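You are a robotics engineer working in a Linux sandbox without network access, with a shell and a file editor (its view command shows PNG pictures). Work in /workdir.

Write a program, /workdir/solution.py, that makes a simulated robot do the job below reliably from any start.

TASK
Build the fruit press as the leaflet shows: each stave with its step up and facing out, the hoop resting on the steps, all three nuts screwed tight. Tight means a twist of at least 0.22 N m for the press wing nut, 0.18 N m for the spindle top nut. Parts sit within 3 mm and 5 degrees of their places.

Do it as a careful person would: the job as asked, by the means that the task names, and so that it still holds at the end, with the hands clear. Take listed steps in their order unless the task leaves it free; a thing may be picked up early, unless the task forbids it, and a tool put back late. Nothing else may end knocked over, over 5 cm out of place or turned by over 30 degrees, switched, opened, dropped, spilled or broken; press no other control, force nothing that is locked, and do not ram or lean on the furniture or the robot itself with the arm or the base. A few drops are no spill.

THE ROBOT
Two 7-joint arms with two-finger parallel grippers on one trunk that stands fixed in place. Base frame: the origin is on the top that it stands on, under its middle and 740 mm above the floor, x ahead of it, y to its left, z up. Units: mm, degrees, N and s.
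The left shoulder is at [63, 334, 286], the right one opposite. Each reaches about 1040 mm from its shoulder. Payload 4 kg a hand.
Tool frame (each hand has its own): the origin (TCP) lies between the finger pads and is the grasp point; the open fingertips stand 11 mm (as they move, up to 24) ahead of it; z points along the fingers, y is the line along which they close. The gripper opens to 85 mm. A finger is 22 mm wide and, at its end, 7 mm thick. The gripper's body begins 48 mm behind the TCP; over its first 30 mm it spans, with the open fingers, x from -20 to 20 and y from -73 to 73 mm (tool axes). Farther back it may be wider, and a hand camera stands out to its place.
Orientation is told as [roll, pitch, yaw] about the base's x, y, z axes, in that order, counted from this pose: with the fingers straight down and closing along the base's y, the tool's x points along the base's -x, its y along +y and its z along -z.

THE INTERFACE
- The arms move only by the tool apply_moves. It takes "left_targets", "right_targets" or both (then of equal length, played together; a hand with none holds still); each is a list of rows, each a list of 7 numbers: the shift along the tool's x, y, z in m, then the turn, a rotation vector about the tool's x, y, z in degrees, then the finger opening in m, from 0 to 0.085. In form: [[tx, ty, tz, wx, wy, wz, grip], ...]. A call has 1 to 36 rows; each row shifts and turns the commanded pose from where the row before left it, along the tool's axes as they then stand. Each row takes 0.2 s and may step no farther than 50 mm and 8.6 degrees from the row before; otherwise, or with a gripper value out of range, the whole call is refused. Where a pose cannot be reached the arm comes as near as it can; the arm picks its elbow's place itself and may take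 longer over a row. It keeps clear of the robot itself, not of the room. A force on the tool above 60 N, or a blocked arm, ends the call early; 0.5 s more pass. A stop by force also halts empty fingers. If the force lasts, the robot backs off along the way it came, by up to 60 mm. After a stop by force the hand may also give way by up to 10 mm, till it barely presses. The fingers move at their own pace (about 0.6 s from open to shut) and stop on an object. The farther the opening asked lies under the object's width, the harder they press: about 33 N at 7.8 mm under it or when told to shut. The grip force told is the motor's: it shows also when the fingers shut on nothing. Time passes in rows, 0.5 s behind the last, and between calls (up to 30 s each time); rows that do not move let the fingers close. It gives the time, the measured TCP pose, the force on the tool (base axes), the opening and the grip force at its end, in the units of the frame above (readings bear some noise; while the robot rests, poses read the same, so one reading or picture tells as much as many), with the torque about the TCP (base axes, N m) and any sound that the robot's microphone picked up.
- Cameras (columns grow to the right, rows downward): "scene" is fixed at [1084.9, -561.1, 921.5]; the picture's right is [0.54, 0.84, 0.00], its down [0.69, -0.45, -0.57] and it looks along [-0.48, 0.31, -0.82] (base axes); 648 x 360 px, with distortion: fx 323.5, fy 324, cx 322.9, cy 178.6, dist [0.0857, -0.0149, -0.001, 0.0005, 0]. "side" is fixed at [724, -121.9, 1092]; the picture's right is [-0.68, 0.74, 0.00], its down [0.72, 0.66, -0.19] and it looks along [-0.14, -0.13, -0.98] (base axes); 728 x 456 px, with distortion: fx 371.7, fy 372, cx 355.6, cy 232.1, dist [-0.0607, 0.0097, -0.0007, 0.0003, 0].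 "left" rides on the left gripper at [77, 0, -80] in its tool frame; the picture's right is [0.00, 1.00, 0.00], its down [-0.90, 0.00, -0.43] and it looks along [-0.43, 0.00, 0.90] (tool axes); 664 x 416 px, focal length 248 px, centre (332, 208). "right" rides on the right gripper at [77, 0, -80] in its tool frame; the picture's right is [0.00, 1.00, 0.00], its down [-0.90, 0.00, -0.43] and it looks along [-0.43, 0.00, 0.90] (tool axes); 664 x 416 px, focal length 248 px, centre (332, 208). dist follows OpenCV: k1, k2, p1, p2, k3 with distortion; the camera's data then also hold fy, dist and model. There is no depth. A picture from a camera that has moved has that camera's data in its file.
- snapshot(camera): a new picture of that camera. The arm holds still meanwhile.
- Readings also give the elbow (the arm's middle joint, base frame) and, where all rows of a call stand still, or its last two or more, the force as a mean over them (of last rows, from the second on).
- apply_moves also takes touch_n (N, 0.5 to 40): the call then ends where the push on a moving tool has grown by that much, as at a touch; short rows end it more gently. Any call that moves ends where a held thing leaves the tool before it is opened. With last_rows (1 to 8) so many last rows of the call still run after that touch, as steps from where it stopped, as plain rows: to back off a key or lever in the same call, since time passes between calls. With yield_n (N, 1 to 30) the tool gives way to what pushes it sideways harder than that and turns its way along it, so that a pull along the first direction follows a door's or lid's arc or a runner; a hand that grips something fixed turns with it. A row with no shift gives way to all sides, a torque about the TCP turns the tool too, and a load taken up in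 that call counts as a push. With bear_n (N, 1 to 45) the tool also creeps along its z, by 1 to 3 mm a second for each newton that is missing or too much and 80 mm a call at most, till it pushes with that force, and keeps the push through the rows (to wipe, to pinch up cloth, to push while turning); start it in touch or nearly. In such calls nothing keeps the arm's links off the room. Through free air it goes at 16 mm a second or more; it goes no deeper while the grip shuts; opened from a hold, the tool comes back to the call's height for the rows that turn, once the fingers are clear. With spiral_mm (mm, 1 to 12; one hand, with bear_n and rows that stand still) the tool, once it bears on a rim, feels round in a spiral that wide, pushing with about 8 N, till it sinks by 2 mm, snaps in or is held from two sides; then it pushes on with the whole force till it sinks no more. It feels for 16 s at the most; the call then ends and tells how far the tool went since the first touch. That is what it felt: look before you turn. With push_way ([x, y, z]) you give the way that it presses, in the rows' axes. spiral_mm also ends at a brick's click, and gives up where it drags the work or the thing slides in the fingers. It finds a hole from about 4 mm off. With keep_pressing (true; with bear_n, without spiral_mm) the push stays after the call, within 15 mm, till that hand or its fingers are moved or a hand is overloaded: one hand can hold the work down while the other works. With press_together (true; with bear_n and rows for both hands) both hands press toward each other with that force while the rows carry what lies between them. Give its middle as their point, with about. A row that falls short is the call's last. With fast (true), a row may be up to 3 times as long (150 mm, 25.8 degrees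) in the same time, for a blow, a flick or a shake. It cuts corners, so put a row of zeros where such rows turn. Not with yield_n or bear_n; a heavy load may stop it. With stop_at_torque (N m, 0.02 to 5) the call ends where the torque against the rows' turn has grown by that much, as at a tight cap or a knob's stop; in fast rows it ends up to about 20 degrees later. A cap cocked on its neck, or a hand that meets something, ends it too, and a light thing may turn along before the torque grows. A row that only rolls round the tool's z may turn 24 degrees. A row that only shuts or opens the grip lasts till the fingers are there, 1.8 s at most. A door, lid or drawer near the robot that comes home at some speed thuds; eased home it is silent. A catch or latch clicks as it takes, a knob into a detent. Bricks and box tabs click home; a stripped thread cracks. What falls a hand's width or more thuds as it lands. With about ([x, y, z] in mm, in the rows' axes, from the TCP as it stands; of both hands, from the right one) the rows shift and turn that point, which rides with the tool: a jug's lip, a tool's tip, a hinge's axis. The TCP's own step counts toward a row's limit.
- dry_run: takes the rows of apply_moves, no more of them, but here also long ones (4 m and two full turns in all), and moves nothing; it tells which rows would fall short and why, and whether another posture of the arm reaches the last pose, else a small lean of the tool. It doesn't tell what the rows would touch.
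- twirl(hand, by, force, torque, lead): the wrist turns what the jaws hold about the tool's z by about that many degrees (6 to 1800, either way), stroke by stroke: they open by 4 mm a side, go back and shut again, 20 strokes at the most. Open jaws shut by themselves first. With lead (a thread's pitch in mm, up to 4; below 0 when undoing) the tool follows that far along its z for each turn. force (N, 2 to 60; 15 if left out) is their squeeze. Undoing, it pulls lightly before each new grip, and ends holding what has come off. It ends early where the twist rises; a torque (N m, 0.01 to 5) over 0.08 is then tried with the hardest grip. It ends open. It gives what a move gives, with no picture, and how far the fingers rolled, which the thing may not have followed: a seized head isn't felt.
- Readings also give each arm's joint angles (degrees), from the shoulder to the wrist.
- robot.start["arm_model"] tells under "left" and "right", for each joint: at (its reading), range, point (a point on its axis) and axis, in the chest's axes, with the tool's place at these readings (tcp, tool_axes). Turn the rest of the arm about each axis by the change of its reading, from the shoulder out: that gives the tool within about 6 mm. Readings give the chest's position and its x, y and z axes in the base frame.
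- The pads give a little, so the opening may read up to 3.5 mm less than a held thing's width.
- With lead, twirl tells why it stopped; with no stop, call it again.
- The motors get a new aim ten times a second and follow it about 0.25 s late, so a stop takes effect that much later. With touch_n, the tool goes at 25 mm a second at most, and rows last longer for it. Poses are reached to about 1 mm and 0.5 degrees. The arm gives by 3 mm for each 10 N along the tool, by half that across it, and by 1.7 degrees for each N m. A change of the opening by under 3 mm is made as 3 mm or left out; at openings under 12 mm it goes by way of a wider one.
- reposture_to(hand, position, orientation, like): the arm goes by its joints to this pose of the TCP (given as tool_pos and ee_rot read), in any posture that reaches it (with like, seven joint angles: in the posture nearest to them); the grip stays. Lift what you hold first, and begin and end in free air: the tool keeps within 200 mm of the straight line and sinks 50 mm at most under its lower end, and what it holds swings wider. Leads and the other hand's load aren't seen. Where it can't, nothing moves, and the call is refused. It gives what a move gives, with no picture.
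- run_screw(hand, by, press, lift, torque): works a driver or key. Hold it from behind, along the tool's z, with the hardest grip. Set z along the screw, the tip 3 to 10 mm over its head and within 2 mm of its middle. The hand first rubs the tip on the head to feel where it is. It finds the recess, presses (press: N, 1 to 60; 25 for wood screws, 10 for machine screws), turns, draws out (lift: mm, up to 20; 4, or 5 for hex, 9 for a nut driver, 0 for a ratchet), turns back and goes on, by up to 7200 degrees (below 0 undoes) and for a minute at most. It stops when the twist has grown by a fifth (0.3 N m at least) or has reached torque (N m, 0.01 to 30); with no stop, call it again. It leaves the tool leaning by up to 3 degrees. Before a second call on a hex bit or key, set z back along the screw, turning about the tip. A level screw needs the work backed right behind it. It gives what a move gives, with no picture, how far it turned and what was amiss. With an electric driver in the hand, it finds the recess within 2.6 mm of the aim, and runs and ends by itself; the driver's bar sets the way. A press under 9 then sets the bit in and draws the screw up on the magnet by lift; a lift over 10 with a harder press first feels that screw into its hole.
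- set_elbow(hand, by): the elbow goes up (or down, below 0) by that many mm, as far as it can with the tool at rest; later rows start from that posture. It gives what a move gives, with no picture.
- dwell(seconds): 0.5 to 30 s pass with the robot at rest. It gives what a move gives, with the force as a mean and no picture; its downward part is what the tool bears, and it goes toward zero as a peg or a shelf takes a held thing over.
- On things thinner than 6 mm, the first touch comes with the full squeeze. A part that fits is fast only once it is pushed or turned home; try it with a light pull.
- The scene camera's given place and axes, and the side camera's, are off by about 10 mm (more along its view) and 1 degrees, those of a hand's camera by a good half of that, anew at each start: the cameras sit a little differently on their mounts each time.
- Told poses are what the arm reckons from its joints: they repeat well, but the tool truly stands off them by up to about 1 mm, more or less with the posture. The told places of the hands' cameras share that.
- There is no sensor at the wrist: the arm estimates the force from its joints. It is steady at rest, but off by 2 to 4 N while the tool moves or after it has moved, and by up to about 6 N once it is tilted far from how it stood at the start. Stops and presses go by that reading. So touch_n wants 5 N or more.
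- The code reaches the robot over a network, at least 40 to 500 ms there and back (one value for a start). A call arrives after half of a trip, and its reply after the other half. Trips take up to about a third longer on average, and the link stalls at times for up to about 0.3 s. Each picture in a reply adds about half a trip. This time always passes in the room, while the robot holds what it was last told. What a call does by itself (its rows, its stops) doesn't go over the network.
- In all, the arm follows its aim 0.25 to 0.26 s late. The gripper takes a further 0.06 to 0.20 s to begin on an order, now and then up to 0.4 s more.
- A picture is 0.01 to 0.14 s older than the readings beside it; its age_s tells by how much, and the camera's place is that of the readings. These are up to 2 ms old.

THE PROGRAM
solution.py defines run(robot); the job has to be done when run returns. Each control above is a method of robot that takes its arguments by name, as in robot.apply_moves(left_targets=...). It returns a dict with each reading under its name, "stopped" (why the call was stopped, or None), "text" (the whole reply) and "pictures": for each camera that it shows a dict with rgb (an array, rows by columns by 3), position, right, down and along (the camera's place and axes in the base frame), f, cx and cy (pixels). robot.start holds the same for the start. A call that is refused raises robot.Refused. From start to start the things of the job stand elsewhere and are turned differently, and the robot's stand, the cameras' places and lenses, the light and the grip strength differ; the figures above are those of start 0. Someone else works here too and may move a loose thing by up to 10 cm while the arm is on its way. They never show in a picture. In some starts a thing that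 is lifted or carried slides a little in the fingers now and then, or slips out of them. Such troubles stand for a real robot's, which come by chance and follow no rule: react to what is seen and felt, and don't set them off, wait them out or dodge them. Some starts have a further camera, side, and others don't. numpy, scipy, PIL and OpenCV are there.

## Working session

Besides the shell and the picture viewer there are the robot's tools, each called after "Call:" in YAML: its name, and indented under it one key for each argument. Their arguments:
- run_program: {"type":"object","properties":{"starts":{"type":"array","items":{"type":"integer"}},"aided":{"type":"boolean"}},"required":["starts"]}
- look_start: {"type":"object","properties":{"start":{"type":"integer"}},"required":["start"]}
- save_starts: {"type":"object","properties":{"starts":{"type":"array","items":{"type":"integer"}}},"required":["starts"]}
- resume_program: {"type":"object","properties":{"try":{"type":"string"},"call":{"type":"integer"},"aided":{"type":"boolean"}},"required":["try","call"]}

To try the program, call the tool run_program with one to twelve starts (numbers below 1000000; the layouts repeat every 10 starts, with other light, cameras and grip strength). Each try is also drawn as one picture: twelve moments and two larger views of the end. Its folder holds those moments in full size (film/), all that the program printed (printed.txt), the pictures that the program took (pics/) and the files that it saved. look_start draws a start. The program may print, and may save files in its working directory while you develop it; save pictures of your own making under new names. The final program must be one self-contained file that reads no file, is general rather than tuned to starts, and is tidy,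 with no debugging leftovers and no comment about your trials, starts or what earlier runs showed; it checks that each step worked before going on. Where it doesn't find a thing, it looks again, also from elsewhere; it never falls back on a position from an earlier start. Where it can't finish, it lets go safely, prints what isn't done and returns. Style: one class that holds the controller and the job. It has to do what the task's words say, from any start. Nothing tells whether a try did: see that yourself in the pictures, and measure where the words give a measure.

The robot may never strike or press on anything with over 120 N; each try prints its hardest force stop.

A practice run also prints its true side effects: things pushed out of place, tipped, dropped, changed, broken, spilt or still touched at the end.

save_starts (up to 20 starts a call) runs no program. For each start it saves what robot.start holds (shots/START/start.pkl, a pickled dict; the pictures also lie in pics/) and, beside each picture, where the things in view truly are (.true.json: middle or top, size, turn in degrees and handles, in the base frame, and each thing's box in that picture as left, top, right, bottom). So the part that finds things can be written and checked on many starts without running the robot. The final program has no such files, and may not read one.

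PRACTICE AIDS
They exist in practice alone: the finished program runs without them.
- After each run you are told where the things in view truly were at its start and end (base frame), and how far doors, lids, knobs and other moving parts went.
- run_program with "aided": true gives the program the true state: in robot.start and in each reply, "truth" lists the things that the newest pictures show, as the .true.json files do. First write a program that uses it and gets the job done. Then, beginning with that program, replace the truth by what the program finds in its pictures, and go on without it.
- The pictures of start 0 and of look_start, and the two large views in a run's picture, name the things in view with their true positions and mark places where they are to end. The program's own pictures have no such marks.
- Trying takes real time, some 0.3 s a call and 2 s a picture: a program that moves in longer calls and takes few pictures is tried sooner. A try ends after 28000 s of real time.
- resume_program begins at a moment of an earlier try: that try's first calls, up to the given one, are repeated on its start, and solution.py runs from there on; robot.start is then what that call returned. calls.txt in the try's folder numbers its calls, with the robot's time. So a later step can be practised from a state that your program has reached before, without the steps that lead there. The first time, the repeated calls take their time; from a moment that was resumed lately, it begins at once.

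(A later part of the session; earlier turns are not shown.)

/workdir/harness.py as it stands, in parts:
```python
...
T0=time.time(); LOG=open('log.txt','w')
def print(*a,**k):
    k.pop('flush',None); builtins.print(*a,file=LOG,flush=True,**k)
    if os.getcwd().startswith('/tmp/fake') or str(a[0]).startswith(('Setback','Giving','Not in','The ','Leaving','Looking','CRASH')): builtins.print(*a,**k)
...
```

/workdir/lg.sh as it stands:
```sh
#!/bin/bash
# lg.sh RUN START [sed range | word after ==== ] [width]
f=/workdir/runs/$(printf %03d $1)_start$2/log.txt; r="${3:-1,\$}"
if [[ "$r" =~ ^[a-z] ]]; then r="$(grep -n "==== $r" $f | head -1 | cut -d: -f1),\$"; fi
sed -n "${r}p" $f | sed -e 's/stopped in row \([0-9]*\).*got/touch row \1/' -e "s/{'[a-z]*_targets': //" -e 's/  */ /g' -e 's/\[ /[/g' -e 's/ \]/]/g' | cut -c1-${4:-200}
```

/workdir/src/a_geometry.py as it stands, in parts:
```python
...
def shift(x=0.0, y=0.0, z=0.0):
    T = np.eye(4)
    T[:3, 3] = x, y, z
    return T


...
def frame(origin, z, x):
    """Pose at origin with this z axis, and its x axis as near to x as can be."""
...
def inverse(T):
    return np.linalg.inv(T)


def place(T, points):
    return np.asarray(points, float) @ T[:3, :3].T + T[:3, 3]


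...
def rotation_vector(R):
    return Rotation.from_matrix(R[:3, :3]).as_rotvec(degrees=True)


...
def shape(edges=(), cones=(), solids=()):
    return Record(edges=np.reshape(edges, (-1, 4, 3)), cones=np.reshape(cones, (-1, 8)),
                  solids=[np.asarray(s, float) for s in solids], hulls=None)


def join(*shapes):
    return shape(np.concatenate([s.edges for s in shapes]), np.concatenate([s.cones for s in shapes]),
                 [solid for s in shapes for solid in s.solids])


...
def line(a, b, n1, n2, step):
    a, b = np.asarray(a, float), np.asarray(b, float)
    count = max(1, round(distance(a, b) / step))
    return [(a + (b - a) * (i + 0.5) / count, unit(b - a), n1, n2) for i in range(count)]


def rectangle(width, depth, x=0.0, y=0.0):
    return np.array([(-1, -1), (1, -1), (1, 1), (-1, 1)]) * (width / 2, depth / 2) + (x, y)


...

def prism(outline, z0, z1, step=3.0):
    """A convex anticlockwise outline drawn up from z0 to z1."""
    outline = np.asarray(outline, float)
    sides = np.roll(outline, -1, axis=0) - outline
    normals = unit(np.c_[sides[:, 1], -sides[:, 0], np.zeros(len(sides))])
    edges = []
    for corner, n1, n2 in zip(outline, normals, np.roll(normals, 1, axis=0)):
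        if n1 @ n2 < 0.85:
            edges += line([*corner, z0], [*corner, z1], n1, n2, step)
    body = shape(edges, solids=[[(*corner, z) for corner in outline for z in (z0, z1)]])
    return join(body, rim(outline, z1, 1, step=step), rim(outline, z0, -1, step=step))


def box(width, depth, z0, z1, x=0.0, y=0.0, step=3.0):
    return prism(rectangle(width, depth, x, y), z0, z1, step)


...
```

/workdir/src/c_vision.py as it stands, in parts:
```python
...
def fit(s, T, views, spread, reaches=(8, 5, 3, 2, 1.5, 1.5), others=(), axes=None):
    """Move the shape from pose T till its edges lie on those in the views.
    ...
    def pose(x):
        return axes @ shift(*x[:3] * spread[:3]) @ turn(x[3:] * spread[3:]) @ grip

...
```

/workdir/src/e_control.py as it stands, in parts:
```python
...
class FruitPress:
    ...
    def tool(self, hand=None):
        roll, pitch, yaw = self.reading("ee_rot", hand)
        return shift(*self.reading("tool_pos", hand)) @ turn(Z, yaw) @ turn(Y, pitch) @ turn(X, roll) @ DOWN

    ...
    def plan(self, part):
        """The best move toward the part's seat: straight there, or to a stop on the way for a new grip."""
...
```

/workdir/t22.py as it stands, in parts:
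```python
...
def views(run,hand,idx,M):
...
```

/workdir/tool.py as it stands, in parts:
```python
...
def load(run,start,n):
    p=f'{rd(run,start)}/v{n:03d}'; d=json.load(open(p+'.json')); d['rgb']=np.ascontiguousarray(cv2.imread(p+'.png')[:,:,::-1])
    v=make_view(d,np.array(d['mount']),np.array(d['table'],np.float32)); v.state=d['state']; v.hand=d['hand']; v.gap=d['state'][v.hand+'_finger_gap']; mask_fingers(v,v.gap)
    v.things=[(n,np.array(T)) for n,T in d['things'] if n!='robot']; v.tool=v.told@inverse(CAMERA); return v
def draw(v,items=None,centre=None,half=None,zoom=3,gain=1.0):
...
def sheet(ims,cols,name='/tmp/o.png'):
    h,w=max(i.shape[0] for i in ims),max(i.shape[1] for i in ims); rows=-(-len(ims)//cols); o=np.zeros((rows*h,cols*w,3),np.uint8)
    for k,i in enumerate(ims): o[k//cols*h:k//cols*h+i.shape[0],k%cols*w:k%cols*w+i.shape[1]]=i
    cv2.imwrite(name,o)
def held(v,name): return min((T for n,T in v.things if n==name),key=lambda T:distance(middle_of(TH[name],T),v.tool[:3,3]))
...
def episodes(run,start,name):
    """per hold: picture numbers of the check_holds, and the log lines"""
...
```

View /tmp/o.png

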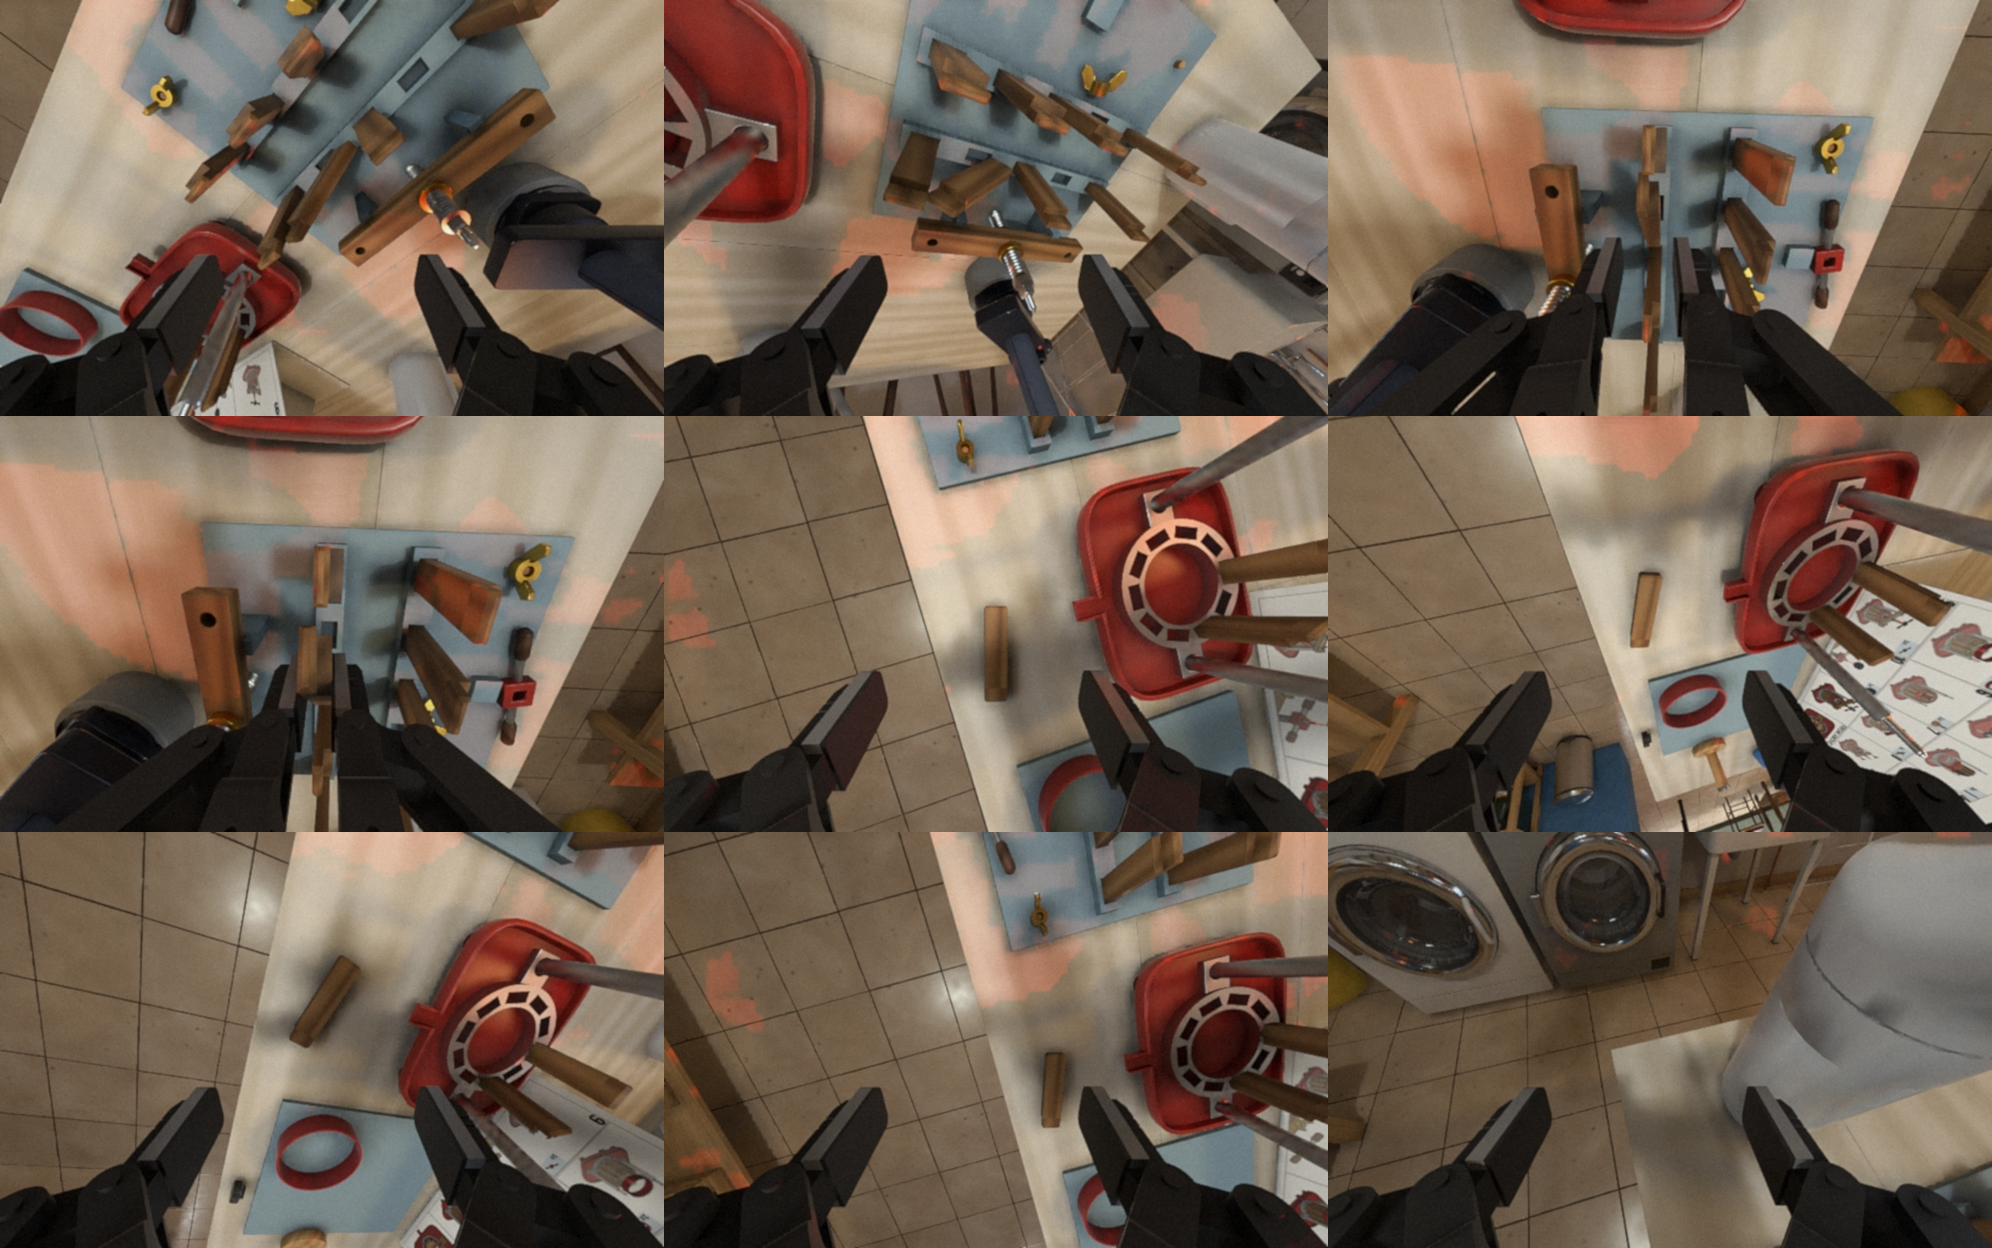

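```bash
cd /workdir; for s in 30 31 35 39; do echo "== $s"; ./lg.sh 20 $s '1,$' 150 | grep -n "====\|Setback\|thud\|left the tool\|slid?\|LOWERED\|leant" | awk '/==== wing/{exit} {print}' | sed -e 's/, t[0-9].*//' | cut -c1-110 | tr '\n' ';' | sed -e 's/[0-9]*:==== /\n/g' -e 's/[0-9]*: *//g' -e 's/LOWERED [a-z]* //g'; echo; done
```

```text
== 30

ringcall 24;Setback with the ringthe fingers did not get hold of it.;Setback with the ringthe fingers did not get hold of it.;True calls 2 [-0.7, -0.0, -0.0] [0.2, -0.0, -0.2];
stavecall 68;slid? 0.66 in tool [-0.7, 0.6, 5.4] [-0.2, -3.2, 0.3];slid? 0.66 in tool [6.0, -0.3, 3.6] [0.1, 8.2, -0.4];True calls 2 [0.6, 0.2, -0.1] [0.0, -0.3, 0.1];
stavecall 86;slid? 0.67 in tool [-3.0, -0.3, 6.2] [0.0, 1.0, -0.4];True calls 2 [0.2, -0.5, -3.3] [0.0, 0.0, -0.3];
stavecall 104;slid? 0.77 in tool [-4.4, 0.2, 9.5] [-0.2, -4.1, 0.4];True calls 20 [-1.4, -4.2, -2.4] [-0.1, -0.1, -0.1];
stavecall 142;True calls 2 [0.2, -0.8, -0.3] [0.0, -0.1, 0.1];
stavecall 158;slid? 0.79 in tool [-2.4, 0.2, 5.9] [-0.6, 0.6, -0.2];True calls 2 [-0.1, -1.1, -3.2] [0.0, 0.1, 0.3];
stavecall 173;True calls 2 [0.2, -0.1, -0.1] [0.3, -0.2, -0.4];
stavecall 190;slid? 0.74 in tool [-3.8, 0.2, 8.7] [-0.2, -3.3, -0.1];False calls 29 [1.5, 0.2, 11.1] [0.3, -0.1, -0.0];True calls 18 [-4.8, -0.7, -2.4] [0.2, -0.3, -0.3];
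stavecall 255;slid? 0.61 in tool [-4.7, 0.2, 12.0] [-0.0, -0.4, -0.1];slid? 0.47 in tool [3.7, 0.2, -10.8] [-0.3, -2.8, -0.1];False calls 29 [-1.8, -0.6, 17.1] [0.2, -0.2, -0.1];True calls 28 [-1.5, 1.2, -0.9] [0.7, -0.2, 0.1];
stavecall 335;True calls 2 [0.3, 0.1, 0.0] [0.1, 0.2, 0.1];
stavecall 350;slid? 0.66 in tool [0.4, -0.2, 7.3] [0.5, 3.9, -0.0];True calls 2 [0.1, 0.6, 0.1] [-0.2, 0.1, 0.1];
hoopcall 366;True calls 2 [-0.0, 0.4, -0.4] [-0.1, 0.2, -0.1];
plungercall 387;slid? 0.58 in tool [-3.1, -0.1, -4.6] [-0.0, -2.8, -0.0];True calls 2 [0.1, 0.6, 0.3] [0.2, -0.1, 0.2];
beamcall 428;slid? 0.70 in tool [-0.9, 0.6, 1.8] [-0.6, 0.3, -0.2];True calls 2 [0.5, -0.0, -1.1] [0.0, -0.1, 0.0];
== 31

ringcall 22;Setback with the ringthe fingers did not get hold of it.;Setback with the ringthe fingers did not get hold of it.;Setback with the ringthe fingers did not get hold of it.;Setback with the ringthe fingers did not get hold of it.;Setback with the ringthe fingers did not get hold of it.;slid? 0.36 in tool [-2.2, 0.4, 2.2] [-0.5, -0.2, -0.2];slid? 0.61 in tool [0.4, 0.7, 1.6] [0.8, 2.2, -2.9];True calls 2 [0.2, -0.4, -0.5] [0.1, -0.2, -0.1];
stavecall 106;slid? 0.60 in tool [-10.0, 0.3, 8.9] [-0.3, -4.1, 0.3];slid? 0.75 in tool [9.4, -0.3, -6.0] [0.4, 4.8, -0.2];True calls 2 [1.0, -1.7, -2.1] [-0.1, -0.2, 0.2];
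stavecall 124;True calls 2 [-0.1, 0.2, -0.0] [-0.1, -0.0, 0.1];
stavecall 142;slid? 0.71 in tool [0.7, -0.3, -1.0] [0.1, -3.5, -0.1];True calls 2 [-0.1, -0.1, -0.1] [-0.1, 0.0, -0.0];
stavecall 162;slid? 0.80 in tool [-2.7, 0.4, 6.0] [-0.3, -0.2, -0.0];True calls 2 [-0.2, -0.5, 0.2] [-0.3, -0.0, -0.1];
stavecall 178;slid? 0.73 in tool [-10.6, -1.0, 5.7] [0.9, -4.1, -0.1];True calls 2 [-0.2, 0.1, -0.1] [0.1, 0.3, 0.2];
stavecall 193;True calls 2 [0.5, -0.3, -0.4] [-0.2, 0.0, -0.0];
stavecall 210;True calls 2 [0.3, -0.3, -0.4] [-0.1, 0.1, -0.1];
stavecall 225;slid? 0.68 in tool [-5.3, 0.2, 7.8] [0.0, -3.5, 0.2];slid? 0.70 in tool [-0.3, 0.1, 4.4] [0.2, 0.9, 0.2];True calls 2 [0.4, 0.4, -2.7] [0.5, 0.0, -0.1];
stavecall 244;slid? 0.74 in tool [-2.0, -0.7, 4.5] [0.2, 0.5, -0.1];True calls 2 [-0.3, 0.5, -0.4] [0.3, 0.5, -0.2];
stavecall 259;True calls 10 [0.9, 1.2, -0.2] [-0.0, -0.0, 0.0];
hoopcall 283;slid? 0.63 in tool [-0.3, -0.6, 3.0] [0.5, -0.2, 0.0];True calls 2 [0.7, -0.3, -1.8] [-0.1, 0.1, -0.1];
plungercall 304;True calls 2 [0.8, -1.2, 0.3] [0.1, -0.1, -0.4];
beamcall 343;slid? 0.67 in tool [-0.6, -0.0, 2.7] [-0.1, -2.0, -0.1];slid? 0.69 in tool [0.5, -0.0, -1.4] [0.2, 2.2, 0.2];True calls 2 [0.5, -1.2, -1.4] [-0.1, -0.1, -0.3];
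== 35

ringcall 23;Setback with the ringthe fingers did not get hold of it.;Setback with the ringthe fingers did not get hold of it.;Setback with the ringthe fingers did not get hold of it.;>> ['stopped in row 2 (right hand)the held thing left the tool; the commanded pose is now the measured ;Setback with the ringit did not come up with the hand.;True calls 2 [0.2, -0.6, 0.3] [-0.1, -0.1, 0.0];
stavecall 93;slid? 0.53 in tool [-19.6, 0.0, 17.1] [-0.3, -19.3, -0.2];True calls 2 [-0.1, -0.3, 0.2] [-0.1, 0.0, 0.1];
stavecall 109;Setback with the staveit slipped out of the fingers.;True calls 2 [-0.3, 0.1, 0.1] [-0.2, -0.2, -0.3];
stavecall 140;True calls 2 [0.1, -0.1, -0.3] [0.1, -0.0, -0.1];
stavecall 160;True calls 2 [-0.1, 0.7, 0.2] [0.0, -0.1, 0.4];
stavecall 176;slid? 0.74 in tool [-2.6, 0.1, 7.4] [-0.4, 0.8, -0.0];True calls 10 [-2.3, -1.4, -2.1] [-0.5, 0.1, 0.4];
stavecall 199;slid? 0.74 in tool [-0.0, 0.6, 4.5] [0.1, 0.7, 0.3];slid? 0.76 in tool [-1.4, -0.3, 3.3] [0.1, -1.0, 0.0];True calls 16 [0.7, 0.7, -1.7] [-0.1, 0.3, -0.0];
stavecall 230;True calls 14 [-0.5, 0.9, -0.7] [-0.2, -0.1, 0.0];
stavecall 257;True calls 18 [-0.0, 0.5, -0.2] [-0.2, -0.0, 0.0];
stavecall 291;True calls 2 [1.5, -0.0, -0.1] [-0.0, -0.2, 0.0];
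stavecall 306;slid? 0.83 in tool [-2.4, 0.0, 4.5] [-0.0, 0.3, -0.3];slid? 0.78 in tool [-0.7, 0.6, 6.0] [-0.2, 0.9, 0.4];True calls 2 [1.1, 0.1, -1.6] [-0.0, -0.1, -0.3];
hoopcall 323;slid? 0.57 in tool [-0.4, 0.6, 3.0] [0.9, -0.8, 0.0];slid? 0.59 in tool [0.5, -0.4, -0.2] [0.8, -0.6, 0.1];True calls 2 [2.3, 0.3, -1.8] [-0.1, -0.1, -0.2];
plungercall 344;True calls 2 [0.0, 0.1, -0.0] [-0.2, -0.1, 0.0];
beamcall 382;True calls 2 [-0.0, -0.3, 0.1] [-0.2, -0.0, -0.3];
== 39

ringcall 22;True calls 2 [-0.3, 0.3, -0.7] [0.1, 0.1, -0.1];
stavecall 47;slid? 0.54 in tool [0.9, 0.6, -0.6] [-0.4, -2.2, -0.2];True calls 2 [0.8, 0.4, -0.2] [0.0, -0.1, 0.2];
stavecall 65;slid? 0.70 in tool [-1.9, -0.4, 3.0] [0.1, 0.1, -0.5];True calls 2 [0.2, 0.1, -2.1] [-0.1, -0.2, 0.1];
stavecall 80;slid? 0.66 in tool [-1.1, -0.0, 6.0] [0.1, -0.5, -0.1];False calls 29 [3.2, 2.6, 14.4] [0.1, -0.1, 0.0];slid? 0.73 in tool [8.1, 0.3, -2.3] [-0.2, 4.7, 0.3];False calls 29 [3.2, 0.6, 9.4] [0.2, -0.2, -0.0];slid? 0.67 in tool [13.4, -0.0, -7.4] [-0.2, 16.1, -0.2];False calls 29 [3.3, -0.3, 8.0] [-0.3, 0.1, -0.2];Setback with the staveit does not go into its place.;slid? 0.34 in tool [19.2, -0.0, -24.4] [-0.1, 23.8, -0.0];slid? 0.36 in tool [-20.8, 0.5, -3.3] [-0.1, -15.8, -0.1];>> ['the left upper arm leant on something, up to 69 N', 'heardthud', 'stopped in row 35 (left hand)t;Setback with the stavethe hand was stopped on its way.;>> ['the left upper arm leant on something, up to 54 N'];>> ['the left upper arm leant on something, up to 49 N'];>> ['the left upper arm leant on something, up to 27 N'];Setback with the staveno grip brings it to its place.;>> ['the left upper arm leant on something, up to 25 N'];>> ['the left upper arm leant on something, up to 25 N'];>> ['the left upper arm leant on something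, up to 24 N'];Setback with the staveit is not where it was seen.;Setback with the staveno grip brings it to its place.;Setback with the stavefound no clear way for the hand.;Setback with the stavefound no clear way for the hand.;Setback with the stavefound no clear way for the hand.;Setback with the stavefound no clear way for the hand.;Setback with the stavefound no clear way for the hand.;Setback with the stavefound no clear way for the hand.;Setback with the stavefound no clear way for the hand.;
end 644.8 real 908 cpu 268;
```

```bash
cd /workdir; export OMP_NUM_THREADS=1; cat > /tmp/a.py <<'E'
from tool import *
ims=[]
for st,i,k in ((30,0,1),(30,3,1),(31,1,1),(31,5,2),(35,3,1),(39,2,2)):
    e=episodes(20,st,'stave')[i]; v=load(20,st,e.views[k]); print(e.plan[:100])
    T=held(v,'stave'); ims.append(draw(v,[],place(T,(0,0,92)),(28,62),9,2.2))
sheet(ims[:4],4)
E
python /tmp/a.py
```

```text
PLAN stave right final True score 0.2 w12 grip [5.6, 0.0, 88.9] rpy [0.0, -32.0, 180.0] tilt 32->32 
PLAN stave left final True score -1.0 w12 grip [2.4, 0.0, 97.3] rpy [0.0, 8.0, 0.0] tilt 8->8 to [58
PLAN stave right final True score 2.6 w12 grip [0.3, 0.0, 82.5] rpy [0.0, 8.0, 0.0] tilt 8->8 to [55
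PLAN stave right final True score -3.1 w12 grip [4.3, 0.0, 81.9] rpy [0.0, -8.0, 180.0] tilt 8->8 to
PLAN stave left final True score -0.7 w12 grip [2.4, 0.0, 97.3] rpy [0.0, 8.0, 0.0] tilt 8->8 to [57
PLAN stave left final True score 2.3 w12 grip [-0.3, 0.0, 82.5] rpy [0.0, -8.0, 0.0] tilt 8->8 to [3
```

View /tmp/o.png

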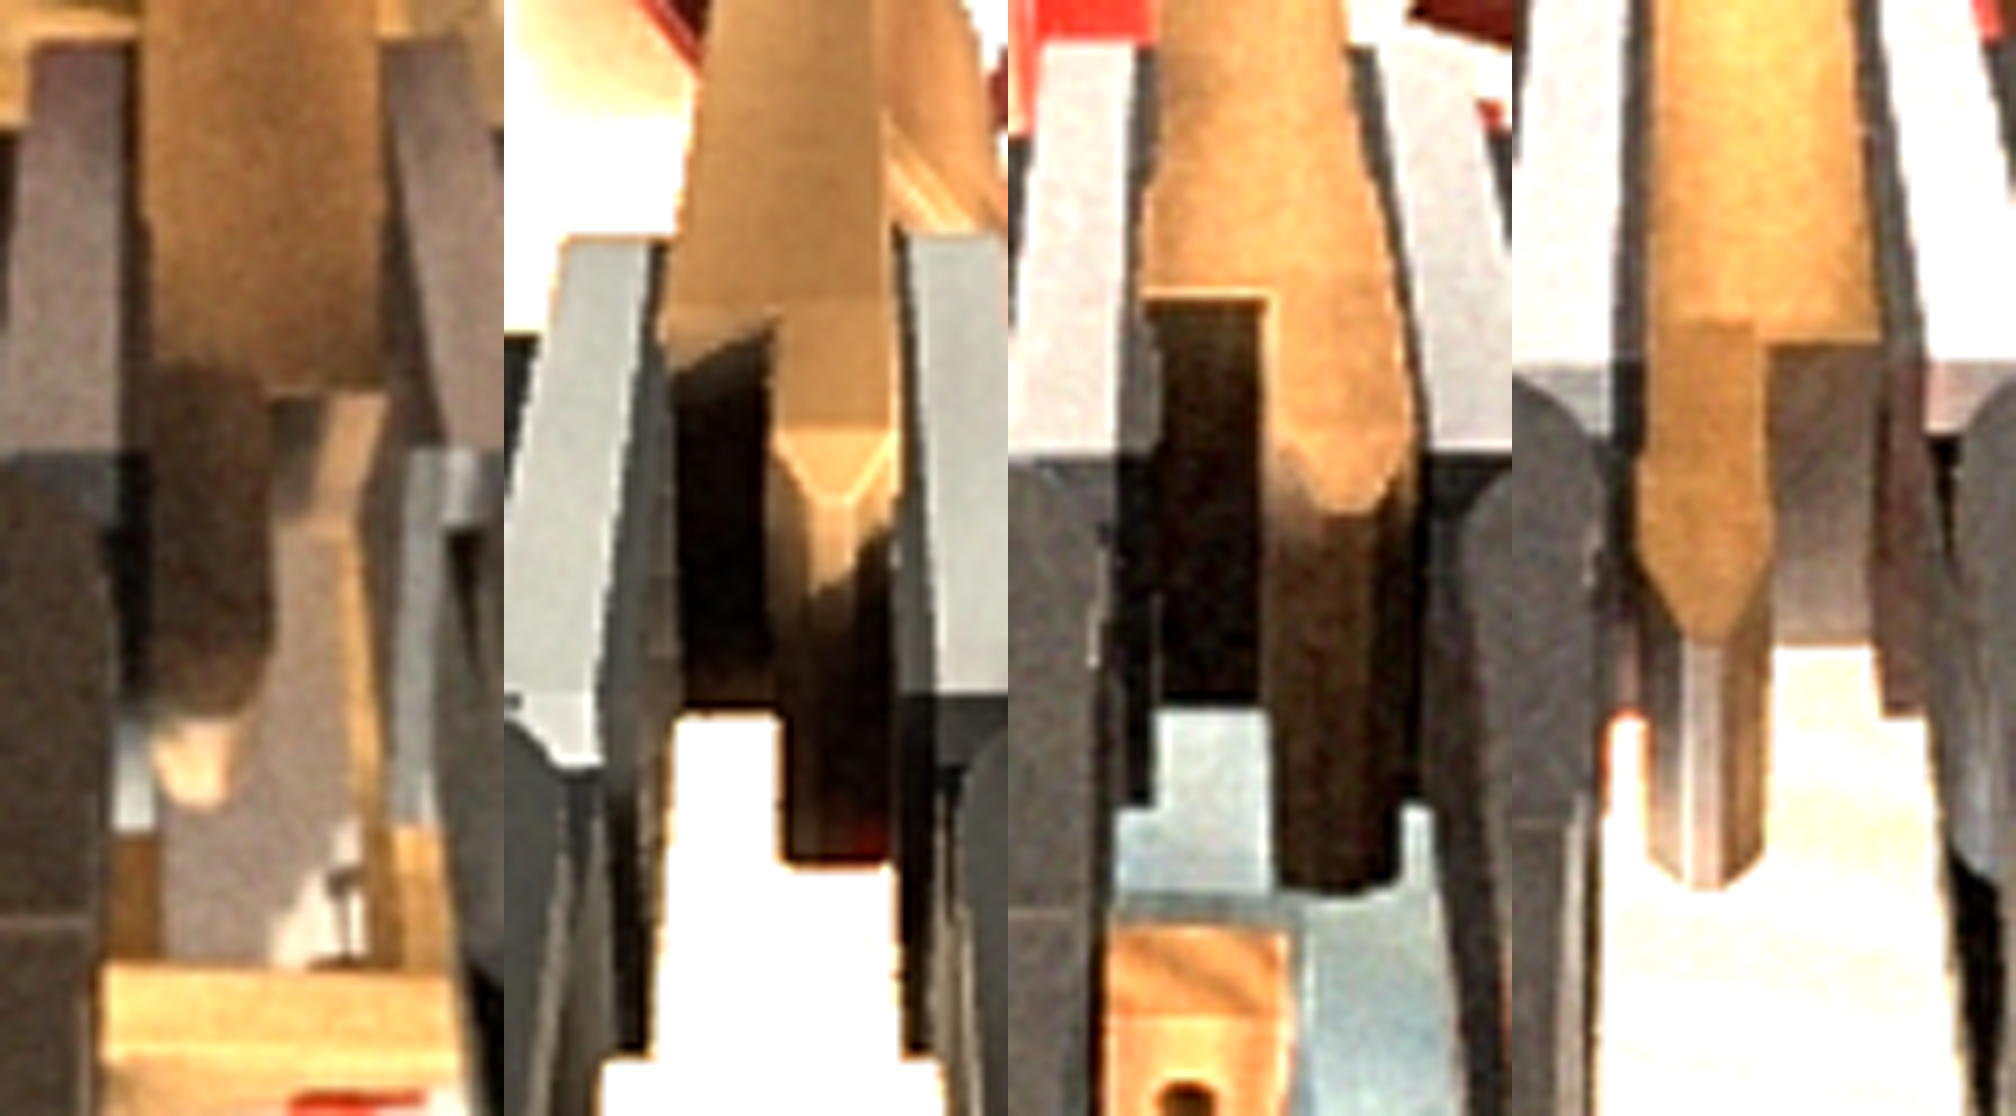

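```bash
cd /workdir; export OMP_NUM_THREADS=1; python - <<'E'
import re
p='src/a_geometry.py'; s=open(p).read()
a=s.index('def prism('); b=s.index('def box(')
s=s[:a]+'''def tier(outline, z):
    return np.c_[outline, np.full(len(outline), z)]


def polytope(*tiers, step=3.0):
    """The convex hull of these sets of points, with its sharp edges."""
    points = np.vstack(tiers)
    hull, edges = ConvexHull(points), []
    for face, (triangle, neighbours) in enumerate(zip(hull.simplices, hull.neighbors)):
        for far_corner, neighbour in enumerate(neighbours):
            n1, n2 = hull.equations[[face, neighbour], :3]
            if face < neighbour and n1 @ n2 < 0.9:
                edges += line(*points[np.delete(triangle, far_corner)], n1, n2, step)
    return shape(edges, solids=[points])


def prism(outline, z0, z1, step=3.0):
    return polytope(tier(outline, z0), tier(outline, z1), step=step)


'''+s[b:]
open(p,'w').write(s)
E
cat > t24.py <<'E'
from tool import *
import pickle
def mk(P):
    w,t,c,a,st,tt,zc,top,ins=[P[k] for k in 'w t c a st tt zc top ins'.split()]
    y=t/2-tt/2
    body=polytope(tier(rectangle(w-2*a,t-2*a),0),tier(rectangle(w,t),c),tier(rectangle(w,t),st),step=2)
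    tongue=polytope(tier(rectangle(w,tt,y=y),st),tier(rectangle(w,tt,y=y),zc),tier(rectangle(w-2*ins,tt-2*ins,y=y),top),step=2)
    s=join(body,tongue); p=s.edges[:,0]
    return shape(s.edges[~((np.abs(p[:,2]-st)<.01)&(p[:,1]>t/2-tt+.1))],solids=s.solids)
P=dict(w=24,t=12,c=2.5,a=1.5,st=88,tt=6,zc=98,top=102,ins=2.2)
D=[]
for st in (30,31,35,39):
    for e in episodes(20,st,'stave')[:11 if st!=39 else 3]:
        v=load(20,st,e.views[0]); H=inverse(v.tool)@held(v,'stave')
        for k,n in enumerate(e.views[:3]):
            v=load(20,st,n); v.H=H; v.id=(st,n,k); D.append(v)
def est(s,v,spread=(1,.5,.6,.7,2,.7)):
    ax=frame(v.tool[:3,3],-Z,v.tool[:3,0])
    rs=[fit(s,shift(z=-d)@v.tool@v.H,[v],spread,(4,3,2,1.5),(),ax) for d in (0,2,4,6,8)]
    return max(rs,key=lambda r:r.share)
if __name__=='__main__':
    s=mk(P); G=[]
    for v in D:
        r=est(s,v); v.T=r.pose; T0=v.tool@v.H
        ax=frame(v.tool[:3,3],-Z,v.tool[:3,0]); d=inverse(ax)@r.pose@inverse(T0)@ax
        print(v.id,f'{r.share:.2f}',d[:3,3],rotation_vector(d),end=' | ' if v.id[2]<2 else '\n')
    pickle.dump({v.id:v.T for v in D},open('/tmp/T.pkl','wb'))
E
python t24.py | sed 's/  */ /g'
```

```text
(30, 22, 0) 0.47 [-0.2 -0.4 0.2] [ 0.2 -0.5 0. ] | (30, 23, 1) 0.62 [-0.3 -0.3 0.3] [ 0.1 -0. -0. ] | (30, 24, 2) 0.62 [-0.1 -0.4 0.2] [ 0. 0.1 -0.1]
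(30, 27, 0) 0.55 [-0.3 0.2 0. ] [-0.2 -0.1 0. ] | (30, 28, 1) 0.56 [-0.3 0.2 0. ] [-0.4 -0.2 -0.2] | (30, 29, 2) 0.59 [-0.6 0.2 0. ] [-0.3 -1.7 -0.1]
(30, 32, 0) 0.70 [-1.3 -0.7 1.5] [-0.3 -0. -0.1] | (30, 33, 1) 0.71 [-0.6 -0.6 1.8] [-0.2 -0.8 -0.1] | (30, 34, 2) 0.67 [-0.6 -0.6 1.9] [-0.3 -0.8 -0.2]
(30, 37, 0) 0.64 [-0.8 -0.7 1.9] [-0.7 -0.1 -0.2] | (30, 38, 1) 0.52 [-0.9 -0.6 1.8] [-0.4 -0. -0.1] | (30, 39, 2) 0.47 [-0.9 -0.6 1.8] [-0.4 0.3 -0.1]
(30, 42, 0) 0.66 [-0.8 -0.6 1.8] [-0.6 0.1 -0. ] | (30, 43, 1) 0.62 [-0.3 -0.6 3.9] [-0.2 0. -0.1] | (30, 44, 2) 0.42 [ 0.6 -0.5 2.2] [-0.2 -0.2 -0.2]
(30, 47, 0) 0.59 [-0.3 -0.1 0.1] [-0. -0.3 0.1] | (30, 48, 1) 0.63 [-0.2 -0.1 0. ] [-0. -0.2 0.1] | (30, 49, 2) 0.67 [-0.1 -0.1 0. ] [0.1 0.1 0.1]
(30, 52, 0) 0.62 [-0.9 0. 3.9] [-0. -1.6 -0.1] | (30, 53, 1) 0.60 [-0.9 0.1 3.8] [ 0. -1.5 -0.1] | (30, 54, 2) 0.57 [-0.7 0.1 3.9] [ 0.2 -1.4 -0.3]
(30, 59, 0) 0.49 [-0.7 -0. 5.9] [-0.2 -1.7 -0.1] | (30, 60, 1) 0.54 [ 0.1 -0.2 -0.1] [-0.1 0. -0. ] | (30, 61, 2) 0.55 [ 0. -0.2 -0. ] [-0.2 0.3 -0.1]
(30, 66, 0) 0.58 [-0.3 0.1 0.1] [ 0.6 -0.1 0.2] | (30, 67, 1) 0.58 [-0.2 0.1 0.1] [ 0.3 -0.2 0.2] | (30, 68, 2) 0.45 [-0.2 0. -0. ] [ 0.5 -0.4 0.1]
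(30, 71, 0) 0.60 [-1.3 0. 1.6] [-0.2 0.2 0. ] | (30, 72, 1) 0.57 [-0.2 -0.2 0. ] [-0.2 -0. 0.1] | (30, 73, 2) 0.46 [-1.1 0. 1.6] [-0. 2.3 0.1]
(31, 31, 0) 0.39 [-0.4 -0.3 -0.3] [ 0.4 0.3 -0.2] | (31, 32, 1) 0.69 [-0.5 -0.3 -0.2] [ 0.2 -0.4 -0.2] | (31, 33, 2) 0.70 [-0.3 -0.3 -0.3] [ 0.2 -0.4 -0. ]
(31, 36, 0) 0.62 [-0.4 -0.3 0. ] [-0.5 -0.5 -0.1] | (31, 37, 1) 0.64 [-0.4 -0. -0.1] [-0.4 -0.2 -0.2] | (31, 38, 2) 0.57 [-0.4 -0. -0. ] [-0.5 -0.1 -0.2]
(31, 41, 0) 0.65 [-0.6 -0.4 1.9] [-0.2 -0.3 0. ] | (31, 42, 1) 0.64 [ 0.5 -0.3 0.1] [-0.3 -0.4 -0. ] | (31, 43, 2) 0.75 [-0.3 -0.4 1.7] [-0.3 -0.3 0.1]
(31, 46, 0) 0.70 [-0.5 -0.1 2. ] [-0.5 -0.1 -0. ] | (31, 47, 1) 0.59 [ 0.5 -0.1 0.1] [-0.7 -0.1 0.2] | (31, 48, 2) 0.54 [-0.4 -0.2 1.9] [-0.4 -0.4 0.1]
(31, 51, 0) 0.68 [-0.9 -0.6 1.7] [-0.2 0. 0. ] | (31, 52, 1) 0.71 [ 0.2 -0.6 0. ] [-0.2 -0.2 -0.1] | (31, 53, 2) 0.51 [-0.8 -0.8 1.7] [-0.2 -0. 0. ]
(31, 56, 0) 0.61 [ 0.1 -0.3 0.2] [ 0.2 -0.7 0.2] | (31, 57, 1) 0.79 [ 0.3 -0.4 0.1] [ 0.1 -0. 0. ] | (31, 58, 2) 0.78 [ 0.1 -0.4 0.1] [ 0.1 0.2 -0.1]
(31, 61, 0) 0.63 [-0.9 -0.2 5.8] [ 0.2 -2.4 -0.2] | (31, 62, 1) 0.65 [-0.3 -0.3 -0.1] [ 0.1 -0. 0. ] | (31, 63, 2) 0.61 [-0.3 -0.3 -0.2] [ 0.3 0. -0. ]
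(31, 66, 0) 0.59 [-0.2 -0. 0.1] [-0.2 -1.1 -0.1] | (31, 67, 1) 0.64 [-0.2 0.1 -0.1] [-0.1 -0.4 -0. ] | (31, 68, 2) 0.70 [-0.2 0. -0. ] [-0.1 -0.2 -0. ]
(31, 71, 0) 0.67 [-1.1 -0.3 1.8] [0.4 0.4 0.1] | (31, 72, 1) 0.74 [ 0.1 -0.3 0.1] [0.3 0. 0.3] | (31, 73, 2) 0.46 [ 0.2 -0.3 0.1] [0.6 0.1 0.1]
(31, 76, 0) 0.62 [-0.4 -0.1 -0.1] [ 0.1 0.1 -0.1] | (31, 77, 1) 0.74 [-0.4 -0.1 -0.1] [-0.2 0.1 -0. ] | (31, 78, 2) 0.44 [-0.4 -0.1 -0.1] [-0.6 0.2 0. ]
(35, 28, 0) 0.47 [ 0.4 -0.1 0.1] [-0.9 1.1 0.2] | (35, 29, 1) 0.66 [-0. -0.2 -0.2] [ 0.1 -0.4 0.1] | (35, 30, 2) 0.73 [-0.1 -0.2 -0.1] [ 0.1 -0.4 0.2]
(35, 37, 0) 0.66 [-0.1 -0. 0.1] [-0.1 -0.1 -0.1] | (35, 38, 1) 0.68 [-0. -0. -0.] [-0.1 0. -0. ] | (35, 39, 2) 0.63 [-0.1 -0. 0.1] [-0.1 0. -0. ]
(35, 42, 0) 0.56 [0.2 0.2 0.1] [ 0.2 -0.4 0. ] | (35, 43, 1) 0.63 [0.3 0.2 0.2] [-0.1 -0.6 -0.1] | (35, 44, 2) 0.68 [-1. 0.3 1.7] [-0.1 -0. -0.2]
(35, 47, 0) 0.66 [-0.8 -0.4 1.9] [-0.4 -1.2 -0.2] | (35, 48, 1) 0.60 [-0.6 -0.3 1.9] [-0.2 0. -0.1] | (35, 49, 2) 0.41 [-0.7 -0.3 1.9] [-0.3 -0.3 -0.1]
(35, 52, 0) 0.63 [-0.4 -0.6 2.1] [-0.3 -0.3 0. ] | (35, 53, 1) 0.68 [-0.3 -0.4 2. ] [-0.1 0. -0.4] | (35, 54, 2) 0.39 [ 0.8 -0.5 0.3] [-0.2 -0.2 -0.3]
(35, 57, 0) 0.64 [-0.3 0. -0. ] [ 0.1 -0.1 0. ] | (35, 58, 1) 0.77 [-0.2 -0. 1.8] [-0. 0.3 -0.1] | (35, 59, 2) 0.76 [-0.2 -0. 1.7] [-0. 0.3 -0.1]
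(35, 62, 0) 0.65 [-0.5 0.2 3.9] [ 0.1 -1.5 -0. ] | (35, 63, 1) 0.64 [ 0.3 0.3 -0. ] [ 0.1 -0.2 0.2] | (35, 64, 2) 0.63 [0.1 0.3 0.1] [ 0.2 -0.1 0.2]
(35, 67, 0) 0.62 [-0.4 0.1 -0.1] [ 0.1 -1.9 0.1] | (35, 68, 1) 0.65 [0. 0. 0.1] [-0. 0. -0.] | (35, 69, 2) 0.73 [-0. 0. 0.1] [-0. -0. 0.]
(35, 72, 0) 0.65 [-0.6 0.1 -0. ] [0.2 0.1 0. ] | (35, 73, 1) 0.73 [-0.5 0.1 -0.1] [0.2 0.1 0.2] | (35, 74, 2) 0.48 [-0.5 0.1 -0.1] [ 0.4 1. -0. ]
(35, 77, 0) 0.73 [-1.3 -0. 1.7] [-0.1 0.2 -0.1] | (35, 78, 1) 0.70 [-0.4 -0.3 3.9] [-0.2 -0.1 0.2] | (35, 79, 2) 0.47 [-0.4 -0.2 3.8] [-0.4 0.1 -0. ]
(39, 16, 0) 0.52 [ 0.3 -0.5 2. ] [-0.7 0.4 -0.3] | (39, 17, 1) 0.59 [ 0.3 -0.5 1.9] [-0.2 0.4 0.1] | (39, 18, 2) 0.65 [ 0.5 -0.4 1.9] [-0.5 0.8 0.1]
(39, 21, 0) 0.52 [-1. -0.3 1.8] [-0.1 -0.1 -0.2] | (39, 22, 1) 0.54 [ 0.2 -0.3 0. ] [-0.2 -0.4 -0.2] | (39, 23, 2) 0.47 [ 0.1 -0.3 0.1] [-0.3 -0.3 -0.2]
(39, 26, 0) 0.57 [-0.2 -0.3 0.2] [ 0.1 -2. -0.3] | (39, 27, 1) 0.60 [-1. -0.5 5.7] [-0.4 -0.6 -0. ] | (39, 28, 2) 0.55 [-0.5 -0.2 2.1] [ 0.1 -3. -0.1]
```

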